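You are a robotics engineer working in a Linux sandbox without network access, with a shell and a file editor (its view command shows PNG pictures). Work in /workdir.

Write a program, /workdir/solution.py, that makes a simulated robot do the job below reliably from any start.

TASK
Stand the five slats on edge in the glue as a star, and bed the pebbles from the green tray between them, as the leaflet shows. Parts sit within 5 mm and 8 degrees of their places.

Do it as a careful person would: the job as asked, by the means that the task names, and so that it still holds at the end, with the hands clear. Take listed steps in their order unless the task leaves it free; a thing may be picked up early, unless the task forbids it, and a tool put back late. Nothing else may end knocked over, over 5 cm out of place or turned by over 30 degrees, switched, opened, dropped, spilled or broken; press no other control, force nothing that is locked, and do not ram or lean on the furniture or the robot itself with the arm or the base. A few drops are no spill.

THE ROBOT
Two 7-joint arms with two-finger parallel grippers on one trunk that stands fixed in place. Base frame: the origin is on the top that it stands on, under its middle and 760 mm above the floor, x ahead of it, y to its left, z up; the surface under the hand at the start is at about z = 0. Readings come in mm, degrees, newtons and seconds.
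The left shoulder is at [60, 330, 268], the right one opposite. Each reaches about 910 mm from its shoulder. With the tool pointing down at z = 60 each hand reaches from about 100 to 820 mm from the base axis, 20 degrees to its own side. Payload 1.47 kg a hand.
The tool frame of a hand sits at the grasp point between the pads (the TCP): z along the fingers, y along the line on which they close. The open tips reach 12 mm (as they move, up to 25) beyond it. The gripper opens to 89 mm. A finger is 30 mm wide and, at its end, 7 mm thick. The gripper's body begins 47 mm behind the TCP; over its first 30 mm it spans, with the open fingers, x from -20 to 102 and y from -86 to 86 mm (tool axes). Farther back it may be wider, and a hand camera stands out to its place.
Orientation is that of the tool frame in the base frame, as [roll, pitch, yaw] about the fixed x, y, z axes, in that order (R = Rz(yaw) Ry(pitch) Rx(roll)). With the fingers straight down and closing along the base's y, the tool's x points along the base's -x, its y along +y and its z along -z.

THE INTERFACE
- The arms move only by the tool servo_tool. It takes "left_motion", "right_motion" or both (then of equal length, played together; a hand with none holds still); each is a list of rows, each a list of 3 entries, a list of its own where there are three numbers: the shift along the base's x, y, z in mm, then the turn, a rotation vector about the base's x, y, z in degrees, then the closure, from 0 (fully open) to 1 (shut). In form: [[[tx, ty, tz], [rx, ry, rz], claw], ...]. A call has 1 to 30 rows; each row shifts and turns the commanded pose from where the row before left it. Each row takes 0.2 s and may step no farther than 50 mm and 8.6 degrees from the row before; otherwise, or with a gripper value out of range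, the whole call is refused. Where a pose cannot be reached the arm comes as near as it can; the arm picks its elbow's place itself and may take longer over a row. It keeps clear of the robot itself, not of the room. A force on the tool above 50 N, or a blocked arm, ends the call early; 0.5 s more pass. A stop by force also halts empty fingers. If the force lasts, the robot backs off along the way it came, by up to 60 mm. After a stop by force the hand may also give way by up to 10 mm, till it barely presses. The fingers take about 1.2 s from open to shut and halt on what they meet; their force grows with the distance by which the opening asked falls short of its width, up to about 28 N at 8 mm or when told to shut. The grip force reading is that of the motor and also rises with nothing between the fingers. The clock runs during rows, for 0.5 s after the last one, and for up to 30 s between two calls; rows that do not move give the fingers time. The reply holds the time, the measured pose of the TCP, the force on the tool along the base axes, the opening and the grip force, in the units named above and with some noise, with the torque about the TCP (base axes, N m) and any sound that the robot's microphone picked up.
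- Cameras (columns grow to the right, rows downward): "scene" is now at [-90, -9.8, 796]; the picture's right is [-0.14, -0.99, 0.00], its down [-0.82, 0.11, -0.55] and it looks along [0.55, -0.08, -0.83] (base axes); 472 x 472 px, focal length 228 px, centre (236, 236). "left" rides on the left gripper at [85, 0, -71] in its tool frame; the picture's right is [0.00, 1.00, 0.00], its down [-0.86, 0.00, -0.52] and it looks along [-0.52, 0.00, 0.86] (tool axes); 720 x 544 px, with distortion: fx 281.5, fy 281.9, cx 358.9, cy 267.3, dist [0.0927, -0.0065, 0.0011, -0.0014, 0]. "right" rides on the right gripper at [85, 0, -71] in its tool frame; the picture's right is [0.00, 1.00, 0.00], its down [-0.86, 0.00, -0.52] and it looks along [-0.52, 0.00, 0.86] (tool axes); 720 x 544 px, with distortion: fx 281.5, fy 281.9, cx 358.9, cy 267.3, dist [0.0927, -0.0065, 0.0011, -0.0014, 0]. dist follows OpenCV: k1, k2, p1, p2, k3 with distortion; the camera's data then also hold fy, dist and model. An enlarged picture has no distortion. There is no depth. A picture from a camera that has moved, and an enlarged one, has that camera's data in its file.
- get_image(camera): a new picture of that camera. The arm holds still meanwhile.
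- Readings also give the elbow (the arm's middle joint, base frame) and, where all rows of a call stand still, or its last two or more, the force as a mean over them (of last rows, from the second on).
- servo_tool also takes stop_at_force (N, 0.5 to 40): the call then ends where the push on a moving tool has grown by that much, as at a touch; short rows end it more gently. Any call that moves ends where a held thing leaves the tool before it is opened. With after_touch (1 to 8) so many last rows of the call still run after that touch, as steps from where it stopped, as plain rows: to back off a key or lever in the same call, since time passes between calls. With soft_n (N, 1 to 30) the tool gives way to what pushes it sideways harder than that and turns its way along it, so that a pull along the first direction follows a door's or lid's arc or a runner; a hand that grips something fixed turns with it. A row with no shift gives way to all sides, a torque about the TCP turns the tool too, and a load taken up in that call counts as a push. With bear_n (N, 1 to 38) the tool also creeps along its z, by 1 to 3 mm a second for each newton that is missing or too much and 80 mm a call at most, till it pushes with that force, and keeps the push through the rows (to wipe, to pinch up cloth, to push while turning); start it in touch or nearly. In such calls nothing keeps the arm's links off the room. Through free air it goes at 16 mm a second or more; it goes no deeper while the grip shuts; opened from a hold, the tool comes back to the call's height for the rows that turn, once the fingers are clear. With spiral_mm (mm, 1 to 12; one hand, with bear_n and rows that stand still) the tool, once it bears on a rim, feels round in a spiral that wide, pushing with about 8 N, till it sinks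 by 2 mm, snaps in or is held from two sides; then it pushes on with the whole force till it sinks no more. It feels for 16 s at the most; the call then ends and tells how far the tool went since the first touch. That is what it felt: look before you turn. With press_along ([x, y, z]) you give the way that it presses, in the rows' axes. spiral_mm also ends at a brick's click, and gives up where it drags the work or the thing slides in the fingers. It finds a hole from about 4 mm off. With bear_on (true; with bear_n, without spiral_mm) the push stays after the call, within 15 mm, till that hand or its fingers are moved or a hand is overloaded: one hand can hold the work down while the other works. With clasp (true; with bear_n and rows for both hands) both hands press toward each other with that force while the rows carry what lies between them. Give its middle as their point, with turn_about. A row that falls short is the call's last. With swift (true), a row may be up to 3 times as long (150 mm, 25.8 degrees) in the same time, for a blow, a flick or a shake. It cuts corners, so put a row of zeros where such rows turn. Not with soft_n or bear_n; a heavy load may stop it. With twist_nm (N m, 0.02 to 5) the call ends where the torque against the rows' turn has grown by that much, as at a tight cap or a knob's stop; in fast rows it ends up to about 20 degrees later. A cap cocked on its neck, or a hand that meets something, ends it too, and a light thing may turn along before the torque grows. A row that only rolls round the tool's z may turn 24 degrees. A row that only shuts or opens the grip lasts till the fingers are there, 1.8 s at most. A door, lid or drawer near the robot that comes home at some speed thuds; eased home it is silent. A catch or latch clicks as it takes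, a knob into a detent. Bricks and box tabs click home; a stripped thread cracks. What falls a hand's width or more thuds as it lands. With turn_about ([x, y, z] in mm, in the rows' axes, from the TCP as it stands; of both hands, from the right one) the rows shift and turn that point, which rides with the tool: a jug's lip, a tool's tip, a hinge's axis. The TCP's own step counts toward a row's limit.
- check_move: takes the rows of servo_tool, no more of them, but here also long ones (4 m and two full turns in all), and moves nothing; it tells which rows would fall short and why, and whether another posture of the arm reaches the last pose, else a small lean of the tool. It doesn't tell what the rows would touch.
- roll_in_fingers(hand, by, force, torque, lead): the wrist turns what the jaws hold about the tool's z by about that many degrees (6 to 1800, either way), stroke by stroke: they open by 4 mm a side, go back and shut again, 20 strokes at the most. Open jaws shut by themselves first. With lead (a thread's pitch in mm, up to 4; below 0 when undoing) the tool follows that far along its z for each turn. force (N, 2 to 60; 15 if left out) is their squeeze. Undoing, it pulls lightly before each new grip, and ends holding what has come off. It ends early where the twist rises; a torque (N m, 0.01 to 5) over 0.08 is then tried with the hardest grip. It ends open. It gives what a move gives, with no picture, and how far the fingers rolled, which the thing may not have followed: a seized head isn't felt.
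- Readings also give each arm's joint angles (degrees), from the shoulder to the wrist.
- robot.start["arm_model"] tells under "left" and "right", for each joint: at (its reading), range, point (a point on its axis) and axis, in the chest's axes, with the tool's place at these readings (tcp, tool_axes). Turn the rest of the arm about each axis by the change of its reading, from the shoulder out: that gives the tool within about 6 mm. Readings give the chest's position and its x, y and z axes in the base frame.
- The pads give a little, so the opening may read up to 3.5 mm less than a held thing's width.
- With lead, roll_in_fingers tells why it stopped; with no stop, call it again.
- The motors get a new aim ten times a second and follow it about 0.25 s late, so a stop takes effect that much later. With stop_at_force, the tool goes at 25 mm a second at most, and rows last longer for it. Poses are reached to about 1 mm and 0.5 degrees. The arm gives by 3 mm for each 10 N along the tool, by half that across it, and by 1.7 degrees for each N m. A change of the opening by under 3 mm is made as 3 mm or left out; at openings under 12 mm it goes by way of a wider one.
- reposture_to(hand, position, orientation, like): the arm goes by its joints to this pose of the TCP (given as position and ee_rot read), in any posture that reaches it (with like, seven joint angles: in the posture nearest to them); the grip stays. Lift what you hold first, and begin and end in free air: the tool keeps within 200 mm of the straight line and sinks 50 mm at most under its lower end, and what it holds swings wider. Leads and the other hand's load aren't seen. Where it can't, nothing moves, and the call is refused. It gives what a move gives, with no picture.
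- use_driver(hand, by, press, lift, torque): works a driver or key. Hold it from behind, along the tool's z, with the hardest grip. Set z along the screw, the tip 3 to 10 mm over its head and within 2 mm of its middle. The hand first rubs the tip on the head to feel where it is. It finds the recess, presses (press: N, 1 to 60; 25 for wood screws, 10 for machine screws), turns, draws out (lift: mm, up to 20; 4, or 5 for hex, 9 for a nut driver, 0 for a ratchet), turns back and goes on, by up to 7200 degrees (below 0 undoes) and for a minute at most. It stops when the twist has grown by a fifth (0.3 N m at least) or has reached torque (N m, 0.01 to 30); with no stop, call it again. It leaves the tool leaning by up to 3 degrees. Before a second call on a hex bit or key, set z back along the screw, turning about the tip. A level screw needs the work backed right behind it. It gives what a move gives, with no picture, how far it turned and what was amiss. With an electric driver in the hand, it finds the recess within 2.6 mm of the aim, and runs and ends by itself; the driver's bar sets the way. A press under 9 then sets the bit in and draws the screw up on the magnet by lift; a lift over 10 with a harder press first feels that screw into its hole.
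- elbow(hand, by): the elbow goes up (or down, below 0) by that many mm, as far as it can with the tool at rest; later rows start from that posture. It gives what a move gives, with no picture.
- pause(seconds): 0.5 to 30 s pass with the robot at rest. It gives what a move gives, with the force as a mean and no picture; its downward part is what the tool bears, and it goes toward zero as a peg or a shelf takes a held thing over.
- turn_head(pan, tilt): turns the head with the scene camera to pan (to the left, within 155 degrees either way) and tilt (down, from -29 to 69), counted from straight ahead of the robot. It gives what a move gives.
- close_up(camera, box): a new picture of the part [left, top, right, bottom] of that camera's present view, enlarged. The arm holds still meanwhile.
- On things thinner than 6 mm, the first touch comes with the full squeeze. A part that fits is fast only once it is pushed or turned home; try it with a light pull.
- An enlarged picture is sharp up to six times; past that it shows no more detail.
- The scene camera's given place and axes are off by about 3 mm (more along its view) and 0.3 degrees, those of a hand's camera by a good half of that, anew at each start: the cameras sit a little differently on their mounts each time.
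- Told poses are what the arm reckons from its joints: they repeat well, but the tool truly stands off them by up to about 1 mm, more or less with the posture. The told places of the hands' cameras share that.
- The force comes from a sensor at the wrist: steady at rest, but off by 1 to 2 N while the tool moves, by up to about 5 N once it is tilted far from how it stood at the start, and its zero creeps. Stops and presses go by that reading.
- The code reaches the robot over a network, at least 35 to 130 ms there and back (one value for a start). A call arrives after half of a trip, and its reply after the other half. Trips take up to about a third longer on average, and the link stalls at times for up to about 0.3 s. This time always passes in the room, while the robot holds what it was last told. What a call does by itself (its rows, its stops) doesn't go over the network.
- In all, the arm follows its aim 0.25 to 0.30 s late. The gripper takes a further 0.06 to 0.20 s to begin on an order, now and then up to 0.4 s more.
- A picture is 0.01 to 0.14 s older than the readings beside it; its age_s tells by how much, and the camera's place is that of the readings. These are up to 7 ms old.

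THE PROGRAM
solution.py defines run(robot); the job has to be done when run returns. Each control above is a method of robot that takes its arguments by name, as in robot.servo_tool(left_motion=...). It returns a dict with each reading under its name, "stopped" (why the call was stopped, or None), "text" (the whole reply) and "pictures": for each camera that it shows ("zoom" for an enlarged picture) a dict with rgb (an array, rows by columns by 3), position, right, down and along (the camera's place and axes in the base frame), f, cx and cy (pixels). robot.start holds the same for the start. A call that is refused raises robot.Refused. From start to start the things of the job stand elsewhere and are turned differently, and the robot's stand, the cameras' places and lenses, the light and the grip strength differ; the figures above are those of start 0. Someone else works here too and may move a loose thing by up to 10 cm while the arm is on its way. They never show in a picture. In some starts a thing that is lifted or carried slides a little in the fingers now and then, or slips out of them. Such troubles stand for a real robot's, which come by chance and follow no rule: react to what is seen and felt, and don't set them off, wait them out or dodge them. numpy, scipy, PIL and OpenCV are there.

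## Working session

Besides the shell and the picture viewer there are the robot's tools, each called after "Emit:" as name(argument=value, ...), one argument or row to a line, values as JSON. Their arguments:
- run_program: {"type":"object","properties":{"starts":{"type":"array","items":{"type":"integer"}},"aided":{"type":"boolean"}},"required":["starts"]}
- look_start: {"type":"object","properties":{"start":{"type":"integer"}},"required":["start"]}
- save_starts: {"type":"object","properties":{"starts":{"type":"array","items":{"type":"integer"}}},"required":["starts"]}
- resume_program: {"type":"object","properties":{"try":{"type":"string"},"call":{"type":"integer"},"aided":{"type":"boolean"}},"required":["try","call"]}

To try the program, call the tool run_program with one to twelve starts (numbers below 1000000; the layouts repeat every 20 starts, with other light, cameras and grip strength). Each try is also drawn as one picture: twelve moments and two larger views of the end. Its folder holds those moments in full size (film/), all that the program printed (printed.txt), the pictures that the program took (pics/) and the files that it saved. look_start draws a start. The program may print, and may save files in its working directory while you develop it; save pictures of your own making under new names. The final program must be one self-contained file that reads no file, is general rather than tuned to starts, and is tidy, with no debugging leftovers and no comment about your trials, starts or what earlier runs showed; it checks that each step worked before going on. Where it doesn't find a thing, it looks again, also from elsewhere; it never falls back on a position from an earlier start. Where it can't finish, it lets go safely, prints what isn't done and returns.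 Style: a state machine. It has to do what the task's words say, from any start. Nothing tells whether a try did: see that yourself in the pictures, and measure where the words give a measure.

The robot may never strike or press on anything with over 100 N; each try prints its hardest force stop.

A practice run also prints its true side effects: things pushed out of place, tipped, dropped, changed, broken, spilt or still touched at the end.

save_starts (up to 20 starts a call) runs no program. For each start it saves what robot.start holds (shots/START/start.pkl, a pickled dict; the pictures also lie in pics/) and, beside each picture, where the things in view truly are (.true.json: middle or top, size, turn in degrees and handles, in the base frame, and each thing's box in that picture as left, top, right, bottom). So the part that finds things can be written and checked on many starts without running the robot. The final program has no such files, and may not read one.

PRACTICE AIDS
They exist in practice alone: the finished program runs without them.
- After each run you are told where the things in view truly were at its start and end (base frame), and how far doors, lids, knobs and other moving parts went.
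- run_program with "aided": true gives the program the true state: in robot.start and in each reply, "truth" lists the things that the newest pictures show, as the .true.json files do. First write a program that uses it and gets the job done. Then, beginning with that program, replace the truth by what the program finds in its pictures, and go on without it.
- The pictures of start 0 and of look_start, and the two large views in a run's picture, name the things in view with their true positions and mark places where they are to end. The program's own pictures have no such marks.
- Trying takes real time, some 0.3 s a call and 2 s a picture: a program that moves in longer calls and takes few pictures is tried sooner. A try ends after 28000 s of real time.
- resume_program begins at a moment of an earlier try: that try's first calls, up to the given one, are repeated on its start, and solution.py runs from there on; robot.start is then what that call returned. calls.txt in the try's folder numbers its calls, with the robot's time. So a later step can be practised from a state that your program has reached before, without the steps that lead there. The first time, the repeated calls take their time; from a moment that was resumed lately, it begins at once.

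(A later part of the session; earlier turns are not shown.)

Emit:
run_program(
  starts=[12,14,15,16,17,18,20,21],
  aided=false,
)

```text
start 12: the program ran to its end; ended at 1144 s after 619 calls; force stops 0; side effects: none; picture: runs/020_start12/film.png
truly, at the start (base frame, mm): painted slat middle [378.0, 272.0, 19.0], turned -104.0 degrees; painted slat middle [369.0, 233.0, 19.0], turned -104.0 degrees; painted slat middle [359.0, 194.0, 19.0], turned -104.0 degrees; painted slat middle [350.0, 155.0, 19.0], turned -104.0 degrees; painted slat middle [341.0, 116.0, 19.0], turned -104.0 degrees; oval pebble middle [504.0, -254.0, 13.0], turned -5.0 degrees; oval pebble middle [450.0, -403.0, 13.0], turned 4.0 degrees; oval pebble middle [509.0, -402.0, 12.0], turned -11.0 degrees; oval pebble middle [395.0, -302.0, 12.0], turned -10.0 degrees; oval pebble middle [509.0, -350.0, 12.0], turned -10.0 degrees; oval pebble middle [396.0, -201.0, 12.0], turned 4.0 degrees; oval pebble middle [507.0, -202.0, 12.0], turned -23.0 degrees; oval pebble middle [393.0, -253.0, 12.0], turned -20.0 degrees; oval pebble middle [396.0, -403.0, 12.0], turned -15.0 degrees; oval pebble middle [449.0, -303.0, 12.0], turned 12.0 degrees; oval pebble middle [448.0, -253.0, 12.0], turned 16.0 degrees
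truly, at the end (base frame, mm): painted slat middle [309.0, -85.0, 19.0], turned 130.0 degrees; painted slat middle [412.0, -82.0, 19.0], turned -126.0 degrees; painted slat middle [305.0, -7.0, 19.0], turned -127.0 degrees; painted slat middle [410.0, -6.0, 19.0], turned 129.0 degrees; painted slat middle [360.0, -45.0, 19.0], turned -178.0 degrees; oval pebble middle [316.0, -48.0, 17.0], turned 2.0 degrees; oval pebble middle [284.0, -26.0, 17.0], turned -69.0 degrees; oval pebble middle [283.0, -66.0, 17.0], turned -105.0 degrees; oval pebble middle [436.0, -23.0, 17.0], turned -108.0 degrees; oval pebble middle [338.0, -2.0, 16.0], turned -75.0 degrees; oval pebble middle [340.0, -88.0, 16.0], turned -104.0 degrees; oval pebble middle [382.0, -1.0, 16.0], turned -103.0 degrees; oval pebble middle [380.0, -89.0, 16.0], turned -76.0 degrees; oval pebble middle [314.0, -107.0, 16.0], turned -143.0 degrees; oval pebble middle [404.0, 16.0, 16.0], turned -141.0 degrees; oval pebble middle [405.0, -106.0, 16.0], turned -34.0 degrees
truly, parts that move: blower dial turns from 0 (shut) to 100 (open) degrees: 0 at the start, 0 to 0 on the way, 0 at the end
The star is complete.

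start 14: the program ran to its end; ended at 1133 s after 629 calls; force stops 0; side effects: none; picture: runs/020_start14/film.png
truly, at the start (base frame, mm): painted slat middle [355.0, 260.0, 19.0], turned -78.0 degrees; painted slat middle [363.0, 221.0, 19.0], turned -78.0 degrees; painted slat middle [372.0, 182.0, 19.0], turned -78.0 degrees; painted slat middle [380.0, 142.0, 19.0], turned -78.0 degrees; painted slat middle [388.0, 103.0, 19.0], turned -78.0 degrees; oval pebble middle [504.0, -254.0, 13.0], turned -5.0 degrees; oval pebble middle [450.0, -403.0, 13.0], turned 4.0 degrees; oval pebble middle [509.0, -402.0, 12.0], turned -11.0 degrees; oval pebble middle [395.0, -302.0, 12.0], turned -10.0 degrees; oval pebble middle [509.0, -350.0, 12.0], turned -10.0 degrees; oval pebble middle [396.0, -201.0, 12.0], turned 4.0 degrees; oval pebble middle [507.0, -202.0, 12.0], turned -23.0 degrees; oval pebble middle [393.0, -253.0, 12.0], turned -20.0 degrees; oval pebble middle [396.0, -403.0, 12.0], turned -15.0 degrees; oval pebble middle [449.0, -303.0, 12.0], turned 12.0 degrees; oval pebble middle [448.0, -253.0, 12.0], turned 16.0 degrees
truly, at the end (base frame, mm): painted slat middle [411.0, -81.0, 19.0], turned -126.0 degrees; painted slat middle [305.0, -7.0, 19.0], turned -126.0 degrees; painted slat middle [410.0, -5.0, 19.0], turned -50.0 degrees; painted slat middle [358.0, -44.0, 19.0], turned 1.0 degrees; painted slat middle [307.0, -85.0, 19.0], turned -50.0 degrees; oval pebble middle [315.0, -48.0, 17.0], turned 2.0 degrees; oval pebble middle [403.0, -43.0, 17.0], turned 2.0 degrees; oval pebble middle [436.0, -62.0, 17.0], turned -70.0 degrees; oval pebble middle [283.0, -26.0, 17.0], turned -69.0 degrees; oval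 pebble middle [281.0, -67.0, 17.0], turned -105.0 degrees; oval pebble middle [435.0, -23.0, 17.0], turned -109.0 degrees; oval pebble middle [337.0, -1.0, 16.0], turned -73.0 degrees; oval pebble middle [381.0, -88.0, 16.0], turned -74.0 degrees; oval pebble middle [337.0, -90.0, 16.0], turned -104.0 degrees; oval pebble middle [311.0, 15.0, 16.0], turned -34.0 degrees; oval pebble middle [314.0, -109.0, 16.0], turned -143.0 degrees
truly, parts that move: blower dial turns from 0 (shut) to 100 (open) degrees: 0 at the start, 0 to 0 on the way, 0 at the end
PREPARE: the right arm did not get there: out of reach
The star is complete.

start 15: the program ran to its end; ended at 1189 s after 660 calls; force stops 0; side effects: none; picture: runs/020_start15/film.png
truly, at the start (base frame, mm): painted slat middle [372.0, 208.0, 19.0], turned -84.0 degrees; painted slat middle [375.0, 168.0, 19.0], turned -84.0 degrees; painted slat middle [379.0, 128.0, 19.0], turned -84.0 degrees; painted slat middle [383.0, 88.0, 19.0], turned -84.0 degrees; painted slat middle [387.0, 49.0, 19.0], turned -84.0 degrees; oval pebble middle [504.0, -304.0, 13.0], turned -5.0 degrees; oval pebble middle [450.0, -453.0, 13.0], turned 4.0 degrees; oval pebble middle [509.0, -452.0, 12.0], turned -11.0 degrees; oval pebble middle [395.0, -352.0, 12.0], turned -10.0 degrees; oval pebble middle [509.0, -399.0, 12.0], turned -10.0 degrees; oval pebble middle [396.0, -251.0, 12.0], turned 4.0 degrees; oval pebble middle [508.0, -252.0, 12.0], turned -23.0 degrees; oval pebble middle [393.0, -303.0, 12.0], turned -20.0 degrees; oval pebble middle [396.0, -453.0, 12.0], turned -15.0 degrees; oval pebble middle [449.0, -353.0, 12.0], turned 12.0 degrees; oval pebble middle [448.0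, -303.0, 12.0], turned 16.0 degrees
truly, at the end (base frame, mm): painted slat middle [307.0, -134.0, 19.0], turned -51.0 degrees; painted slat middle [411.0, -131.0, 19.0], turned -127.0 degrees; painted slat middle [306.0, -56.0, 19.0], turned -126.0 degrees; painted slat middle [410.0, -54.0, 19.0], turned -50.0 degrees; painted slat middle [359.0, -93.0, 19.0], turned 1.0 degrees; oval pebble middle [315.0, -96.0, 17.0], turned 2.0 degrees; oval pebble middle [404.0, -92.0, 17.0], turned 2.0 degrees; oval pebble middle [283.0, -115.0, 17.0], turned -108.0 degrees; oval pebble middle [283.0, -75.0, 17.0], turned -68.0 degrees; oval pebble middle [437.0, -113.0, 17.0], turned -69.0 degrees; oval pebble middle [434.0, -73.0, 17.0], turned -108.0 degrees; oval pebble middle [339.0, -50.0, 16.0], turned -72.0 degrees; oval pebble middle [381.0, -137.0, 16.0], turned -71.0 degrees; oval pebble middle [338.0, -138.0, 16.0], turned -104.0 degrees; oval pebble middle [313.0, -35.0, 16.0], turned -33.0 degrees; oval pebble middle [313.0, -156.0, 16.0], turned -145.0 degrees
truly, parts that move: blower dial turns from 0 (shut) to 100 (open) degrees: 0 at the start, 0 to 0 on the way, 0 at the end
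The star is complete.

start 16: the program ran to its end; ended at 1099 s after 622 calls; force stops 0; side effects: none; picture: runs/020_start16/film.png
truly, at the start (base frame, mm): painted slat middle [423.0, 250.0, 19.0], turned -116.0 degrees; painted slat middle [406.0, 213.0, 19.0], turned -116.0 degrees; painted slat middle [389.0, 177.0, 19.0], turned -116.0 degrees; painted slat middle [372.0, 141.0, 19.0], turned -116.0 degrees; painted slat middle [355.0, 105.0, 19.0], turned -116.0 degrees; oval pebble middle [504.0, -254.0, 13.0], turned -5.0 degrees; oval pebble middle [450.0, -403.0, 13.0], turned 4.0 degrees; oval pebble middle [509.0, -402.0, 12.0], turned -11.0 degrees; oval pebble middle [395.0, -302.0, 12.0], turned -10.0 degrees; oval pebble middle [509.0, -350.0, 12.0], turned -10.0 degrees; oval pebble middle [396.0, -201.0, 12.0], turned 4.0 degrees; oval pebble middle [507.0, -202.0, 12.0], turned -23.0 degrees; oval pebble middle [393.0, -253.0, 12.0], turned -20.0 degrees; oval pebble middle [396.0, -403.0, 12.0], turned -15.0 degrees; oval pebble middle [449.0, -303.0, 12.0], turned 12.0 degrees; oval pebble middle [448.0, -253.0, 12.0], turned 16.0 degrees
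truly, at the end (base frame, mm): painted slat middle [307.0, -85.0, 19.0], turned 130.0 degrees; painted slat middle [411.0, -83.0, 19.0], turned -126.0 degrees; painted slat middle [305.0, -7.0, 19.0], turned -126.0 degrees; painted slat middle [358.0, -45.0, 19.0], turned -178.0 degrees; painted slat middle [410.0, -4.0, 19.0], turned 130.0 degrees; oval pebble middle [316.0, -48.0, 17.0], turned 3.0 degrees; oval pebble middle [286.0, -67.0, 17.0], turned -108.0 degrees; oval pebble middle [284.0, -27.0, 17.0], turned -69.0 degrees; oval pebble middle [435.0, -22.0, 17.0], turned -108.0 degrees; oval pebble middle [340.0, -89.0, 16.0], turned -103.0 degrees; oval pebble middle [382.0, -87.0, 16.0], turned -74.0 degrees; oval pebble middle [407.0, -106.0, 16.0], turned -32.0 degrees; oval pebble middle [403.0, 17.0, 16.0], turned -140.0 degrees; oval pebble middle [316.0, -107.0, 16.0], turned -141.0 degrees; speckled round pebble middle [313.0, -443.0, 10.0], turned -109.0 degrees; large speckled angular pebble middle [312.0, -470.0, 9.0], turned 99.0 degrees
The star is complete.

start 17: the program ran to its end; ended at 1160 s after 642 calls; force stops 0; side effects: none; picture: runs/020_start17/film.png
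truly, at the start (base frame, mm): painted slat middle [330.0, 257.0, 19.0], turned -76.0 degrees; painted slat middle [340.0, 218.0, 19.0], turned -76.0 degrees; painted slat middle [349.0, 179.0, 19.0], turned -76.0 degrees; painted slat middle [358.0, 140.0, 19.0], turned -76.0 degrees; painted slat middle [368.0, 101.0, 19.0], turned -76.0 degrees; oval pebble middle [504.0, -254.0, 13.0], turned -5.0 degrees; oval pebble middle [450.0, -403.0, 13.0], turned 4.0 degrees; oval pebble middle [509.0, -402.0, 12.0], turned -11.0 degrees; oval pebble middle [395.0, -302.0, 12.0], turned -10.0 degrees; oval pebble middle [509.0, -350.0, 12.0], turned -10.0 degrees; oval pebble middle [396.0, -201.0, 12.0], turned 4.0 degrees; oval pebble middle [507.0, -202.0, 12.0], turned -23.0 degrees; oval pebble middle [393.0, -253.0, 12.0], turned -20.0 degrees; oval pebble middle [396.0, -403.0, 12.0], turned -15.0 degrees; oval pebble middle [449.0, -303.0, 12.0], turned 12.0 degrees; oval pebble middle [448.0, -253.0, 12.0], turned 16.0 degrees
truly, at the end (base frame, mm): painted slat middle [307.0, -85.0, 19.0], turned -50.0 degrees; painted slat middle [411.0, -82.0, 19.0], turned -127.0 degrees; painted slat middle [305.0, -7.0, 19.0], turned -126.0 degrees; painted slat middle [410.0, -4.0, 19.0], turned -50.0 degrees; painted slat middle [358.0, -43.0, 19.0], turned 2.0 degrees; oval pebble middle [402.0, -44.0, 17.0], turned 2.0 degrees; oval pebble middle [315.0, -48.0, 17.0], turned 2.0 degrees; oval pebble middle [437.0, -61.0, 17.0], turned -68.0 degrees; oval pebble middle [282.0, -26.0, 17.0], turned -69.0 degrees; oval pebble middle [282.0, -65.0, 17.0], turned -107.0 degrees; oval pebble middle [434.0, -22.0, 17.0], turned -109.0 degrees; oval pebble middle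 [337.0, -2.0, 16.0], turned -74.0 degrees; oval pebble middle [381.0, -87.0, 16.0], turned -73.0 degrees; oval pebble middle [338.0, -89.0, 16.0], turned -104.0 degrees; oval pebble middle [313.0, -108.0, 16.0], turned -143.0 degrees; oval pebble middle [403.0, 16.0, 16.0], turned -140.0 degrees
The star is complete.

start 18: the program ran to its end; ended at 1116 s after 625 calls; force stops 0; side effects: none; picture: runs/020_start18/film.png
truly, at the start (base frame, mm): painted slat middle [401.0, 263.0, 19.0], turned -100.0 degrees; painted slat middle [394.0, 223.0, 19.0], turned -100.0 degrees; painted slat middle [386.0, 184.0, 19.0], turned -100.0 degrees; painted slat middle [379.0, 145.0, 19.0], turned -100.0 degrees; painted slat middle [372.0, 105.0, 19.0], turned -100.0 degrees; oval pebble middle [504.0, -254.0, 13.0], turned -5.0 degrees; oval pebble middle [450.0, -403.0, 13.0], turned 4.0 degrees; oval pebble middle [509.0, -402.0, 12.0], turned -11.0 degrees; oval pebble middle [395.0, -302.0, 12.0], turned -10.0 degrees; oval pebble middle [509.0, -350.0, 12.0], turned -10.0 degrees; oval pebble middle [396.0, -201.0, 12.0], turned 4.0 degrees; oval pebble middle [507.0, -202.0, 12.0], turned -23.0 degrees; oval pebble middle [393.0, -253.0, 12.0], turned -20.0 degrees; oval pebble middle [396.0, -403.0, 12.0], turned -15.0 degrees; oval pebble middle [449.0, -303.0, 12.0], turned 12.0 degrees; oval pebble middle [448.0, -253.0, 12.0], turned 16.0 degrees
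truly, at the end (base frame, mm): painted slat middle [307.0, -84.0, 19.0], turned 130.0 degrees; painted slat middle [413.0, -82.0, 19.0], turned -126.0 degrees; painted slat middle [305.0, -6.0, 19.0], turned -126.0 degrees; painted slat middle [359.0, -44.0, 19.0], turned -178.0 degrees; painted slat middle [410.0, -5.0, 19.0], turned 130.0 degrees; oval pebble middle [316.0, -47.0, 17.0], turned 3.0 degrees; oval pebble middle [282.0, -65.0, 17.0], turned -104.0 degrees; oval pebble middle [285.0, -26.0, 17.0], turned -68.0 degrees; oval pebble middle [340.0, -88.0, 16.0], turned -104.0 degrees; oval pebble middle [383.0, -86.0, 16.0], turned -74.0 degrees; oval pebble middle [338.0, -2.0, 16.0], turned -71.0 degrees; oval pebble middle [380.0, 0.0, 16.0], turned -103.0 degrees; oval pebble middle [316.0, -108.0, 16.0], turned -143.0 degrees; oval pebble middle [403.0, 19.0, 16.0], turned -141.0 degrees; oval pebble middle [407.0, -104.0, 16.0], turned -34.0 degrees; speckled round pebble middle [313.0, -443.0, 10.0], turned -109.0 degrees
truly, parts that move: blower dial turns from 0 (shut) to 100 (open) degrees: 0 at the start, 0 to 0 on the way, 0 at the end
The star is complete.

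start 20: the program ran to its end; ended at 1083 s after 621 calls; force stops 0; side effects: none; picture: runs/020_start20/film.png
truly, at the start (base frame, mm): painted slat middle [364.0, 277.0, 19.0], turned -97.0 degrees; painted slat middle [360.0, 237.0, 19.0], turned -97.0 degrees; painted slat middle [355.0, 197.0, 19.0], turned -97.0 degrees; painted slat middle [339.0, 176.0, 19.0], turned 82.0 degrees; painted slat middle [346.0, 118.0, 19.0], turned -97.0 degrees; oval pebble middle [504.0, -254.0, 13.0], turned -5.0 degrees; oval pebble middle [450.0, -403.0, 13.0], turned 4.0 degrees; oval pebble middle [509.0, -402.0, 12.0], turned -11.0 degrees; oval pebble middle [395.0, -302.0, 12.0], turned -10.0 degrees; oval pebble middle [509.0, -350.0, 12.0], turned -10.0 degrees; oval pebble middle [396.0, -201.0, 12.0], turned 4.0 degrees; oval pebble middle [507.0, -202.0, 12.0], turned -23.0 degrees; oval pebble middle [393.0, -253.0, 12.0], turned -20.0 degrees; oval pebble middle [396.0, -403.0, 12.0], turned -15.0 degrees; oval pebble middle [449.0, -303.0, 12.0], turned 12.0 degrees; oval pebble middle [448.0, -253.0, 12.0], turned 16.0 degrees
truly, at the end (base frame, mm): painted slat middle [306.0, -85.0, 19.0], turned 130.0 degrees; painted slat middle [411.0, -81.0, 19.0], turned -126.0 degrees; painted slat middle [306.0, -6.0, 19.0], turned -127.0 degrees; painted slat middle [410.0, -4.0, 19.0], turned -50.0 degrees; painted slat middle [359.0, -44.0, 19.0], turned -177.0 degrees; oval pebble middle [315.0, -47.0, 17.0], turned 1.0 degrees; oval pebble middle [280.0, -66.0, 17.0], turned -108.0 degrees; oval pebble middle [282.0, -26.0, 17.0], turned -69.0 degrees; oval pebble middle [435.0, -22.0, 17.0], turned -108.0 degrees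; oval pebble middle [379.0, 0.0, 16.0], turned -104.0 degrees; oval pebble middle [381.0, -86.0, 16.0], turned -74.0 degrees; oval pebble middle [337.0, -88.0, 16.0], turned -102.0 degrees; oval pebble middle [313.0, -109.0, 16.0], turned -144.0 degrees; oval pebble middle [401.0, 19.0, 16.0], turned -140.0 degrees; oval pebble middle [405.0, -104.0, 16.0], turned -33.0 degrees; speckled round pebble middle [313.0, -443.0, 10.0], turned -109.0 degrees
The star is complete.

start 21: the program ran to its end; ended at 1138 s after 610 calls; force stops 0; side effects: none; picture: runs/020_start21/film.png
truly, at the start (base frame, mm): painted slat middle [376.0, 253.0, 19.0], turned -90.0 degrees; painted slat middle [376.0, 213.0, 19.0], turned -90.0 degrees; painted slat middle [376.0, 173.0, 19.0], turned -90.0 degrees; painted slat middle [376.0, 133.0, 19.0], turned -90.0 degrees; painted slat middle [377.0, 93.0, 19.0], turned -90.0 degrees; oval pebble middle [504.0, -254.0, 13.0], turned -5.0 degrees; oval pebble middle [450.0, -403.0, 13.0], turned 4.0 degrees; oval pebble middle [509.0, -402.0, 12.0], turned -11.0 degrees; oval pebble middle [395.0, -302.0, 12.0], turned -10.0 degrees; oval pebble middle [509.0, -350.0, 12.0], turned -10.0 degrees; oval pebble middle [396.0, -201.0, 12.0], turned 4.0 degrees; oval pebble middle [507.0, -202.0, 12.0], turned -23.0 degrees; oval pebble middle [393.0, -253.0, 12.0], turned -20.0 degrees; oval pebble middle [396.0, -403.0, 12.0], turned -15.0 degrees; oval pebble middle [449.0, -303.0, 12.0], turned 12.0 degrees; oval pebble middle [448.0, -253.0, 12.0], turned 16.0 degrees
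truly, at the end (base frame, mm): painted slat middle [308.0, -85.0, 19.0], turned -50.0 degrees; painted slat middle [412.0, -81.0, 19.0], turned -126.0 degrees; painted slat middle [306.0, -7.0, 19.0], turned -126.0 degrees; painted slat middle [358.0, -44.0, 19.0], turned 2.0 degrees; painted slat middle [410.0, -4.0, 19.0], turned -50.0 degrees; oval pebble middle [316.0, -47.0, 17.0], turned 3.0 degrees; oval pebble middle [283.0, -67.0, 17.0], turned -107.0 degrees; oval pebble middle [283.0, -26.0, 17.0], turned -68.0 degrees; oval pebble middle [434.0, -23.0, 17.0], turned -108.0 degrees; oval pebble middle [340.0, -90.0, 16.0], turned -103.0 degrees; oval pebble middle [382.0, -88.0, 16.0], turned -73.0 degrees; oval pebble middle [315.0, -109.0, 16.0], turned -141.0 degrees; oval pebble middle [403.0, 18.0, 16.0], turned -141.0 degrees; oval pebble middle [406.0, -104.0, 16.0], turned -33.0 degrees; speckled round pebble middle [313.0, -443.0, 10.0], turned -109.0 degrees; large speckled angular pebble middle [312.0, -470.0, 9.0], turned 99.0 degrees
The star is complete.
```

View /workdir/runs/020_start12/film.png

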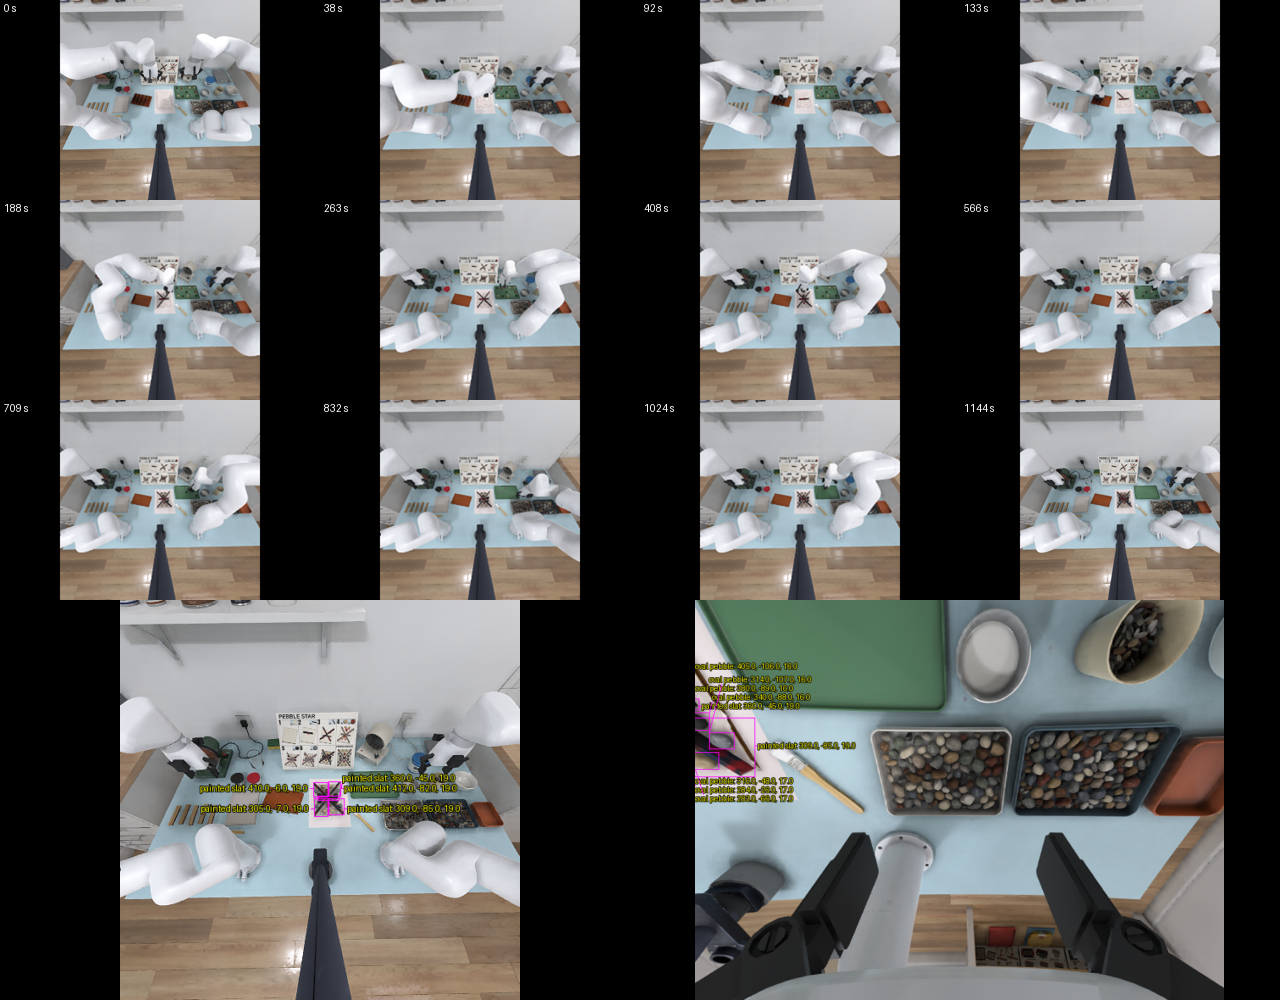

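```bash
cd /workdir; ls runs/020_start12 runs/020_start12/film; head -12 runs/020_start14/log.txt | cut -c1-220; for s in 12 14 15 16 17 18 20 21; do grep "review (" runs/020_start$s/log.txt | awk '{print $7,$8,$9}' | sed -n '7p;$p' | tr '\n' ' '; grep -c "ASIDE" runs/020_start$s/log.txt | tr '\n' ' '; grep -c STRAY runs/020_start$s/log.txt| tr '\n' ' ';  tail -21 runs/020_start$s/log.txt | grep " err " | sed 's/.*\] \([0-9.]*\) up.*/\1/' | sort -n | tail -3 | tr '\n' ' '; echo; done
```

```text
runs/020_start12:
calls.txt
film
film.png
log.txt
pics
printed.txt
solution.py
views.pkl

runs/020_start12/film:
00_0s.png
01_38s.png
02_92s.png
03_133s.png
04_188s.png
05_263s.png
06_408s.png
07_566s.png
08_709s.png
09_832s.png
10_1024s.png
11_1144s.png
   TEXT right hand out of reach, approached as far as the arm can: row 8 (row 8: the arm is stretched; short by 8.0 mm and 1.0 degrees)
   TEXT right hand out of reach, approached as far as the arm can: row 1 (row 1: the arm is stretched; short by 15.0 mm and 1.0 degrees)
   TEXT right hand out of reach, approached as far as the arm can: row 1 (row 1: the arm is stretched; short by 14.0 mm and 1.0 degrees)
7 t21 p1 prepare (3.3)
!! PREPARE: the right arm did not get there: out of reach
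7 t21 p1 recover (0.0) [482.7, 168.3, 332.2, 179.8, 3.0, 0.0] op 88.8 j [40.0, 51.0, 39.0, 28.0, -33.0, 104.0, 58.0] el [232.0, -141.0, 421.0] 
      mount right [0.28, -0.93, 2.67] bias [-1.0, -0.9, -0.1]
      mount left [2.56, -0.5, -1.77] bias [0.1, -0.7, -0.1]
26 t48 p10 prepare (3.2)
28 t50 p11 review (0.9) board [358.63, -45.09, 1.7] white [220.0, 205.0, 203.0] n 0
32 t58 p13 find (3.6) slat [380.5, 142.9, 12.0] 8.0 True of 4 
32 t58 p13 plan (0.2) slat grasp [0.0, 0.0, 0.0] w 8.0 10.0 6.0 cost 0.0 to [0.0, 0.0, 90.0] shift [0.0, 0.0] room 50.0
[359.34, -45.59, 1.36] [359.64, -45.04, 1.26] 4 0 2.7 3.1 3.4 
[357.74, -45.51, 1.47] [358.27, -45.22, 1.62] 4 0 2.5 3.2 3.2 
[357.63, -95.02, 1.46] [358.48, -93.94, 1.48] 4 2 2.6 2.6 2.9 
[358.27, -46.39, 1.65] [359.79, -45.2, 1.86] 4 0 2.1 2.7 2.8 
[357.3, -44.96, 1.67] [358.14, -45.16, 1.51] 4 1 2.9 2.9 3.4 
[357.72, -45.68, 1.74] [359.23, -44.15, 1.67] 4 0 2.6 3.2 3.5 
[357.14, -45.56, 1.35] [357.8, -44.73, 1.38] 4 0 2.8 3.1 3.4 
[357.66, -45.27, 1.64] [358.76, -44.47, 1.72] 4 0 2.7 2.7 2.8 
```

```bash
cd /workdir && wc core.py dev.py && ls runs | tail -30 && cat mk.py && cat sm.sh
```

```text
 1353  7977 66444 core.py
  131   491  7044 dev.py
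 1484  8468 73488 total
013_start4
013_start5
014_start3
014_start4
014_start5
015_start4
015_start5
015_start7
016_start3
017_start0
017_start1
017_start10
017_start2
017_start3
017_start4
017_start6
017_start9
018_start10
018_start3
018_start6
018_start8
019_start3
020_start12
020_start14
020_start15
020_start16
020_start17
020_start18
020_start20
020_start21
import sys,re,glob,pickle
# usage: python mk.py [resume=RUN:side] [drops={..}] [stop=N]
a=dict(x.split('=',1) for x in sys.argv[1:]); R=None
if 'resume' in a:
    run,side=a['resume'].split(':'); d=glob.glob(f'/workdir/runs/{run}*')[0]; log=open(d+'/log.txt').read()
    vs=pickle.load(open(d+'/views.pkl','rb'))
    R=dict(side=side,board=[float(x) for x in vs[-1]['ctx']['board']],arms={})
    for s in('left','right'):
        w=[v['white'] for v in vs if v['side']==s and v['state']!='prepare']
        R['arms'][s]=(eval(re.search(r'mount %s (\[.*?\])'%s,log).group(1)),[float(x) for x in (w[-1] if w else [v['white'] for v in vs if v['side']==s][-1])])
open('/workdir/solution.py','w').write(open('/workdir/core.py').read()+f"\nRESUME={R!r}\nDROPS={a.get('drops','{}')}\nSTOP_AT={a.get('stop',0)}\n"+open('/workdir/dev.py').read())
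# short summary of a log
grep -v "sink\|carry (\|set_down\|register\|mount\|  pebble\| pick (\|review (" $1 | sed 's/\[truth d/[t/; s/up True ex True//; s/ tilt 0//' | cut -c1-170
```

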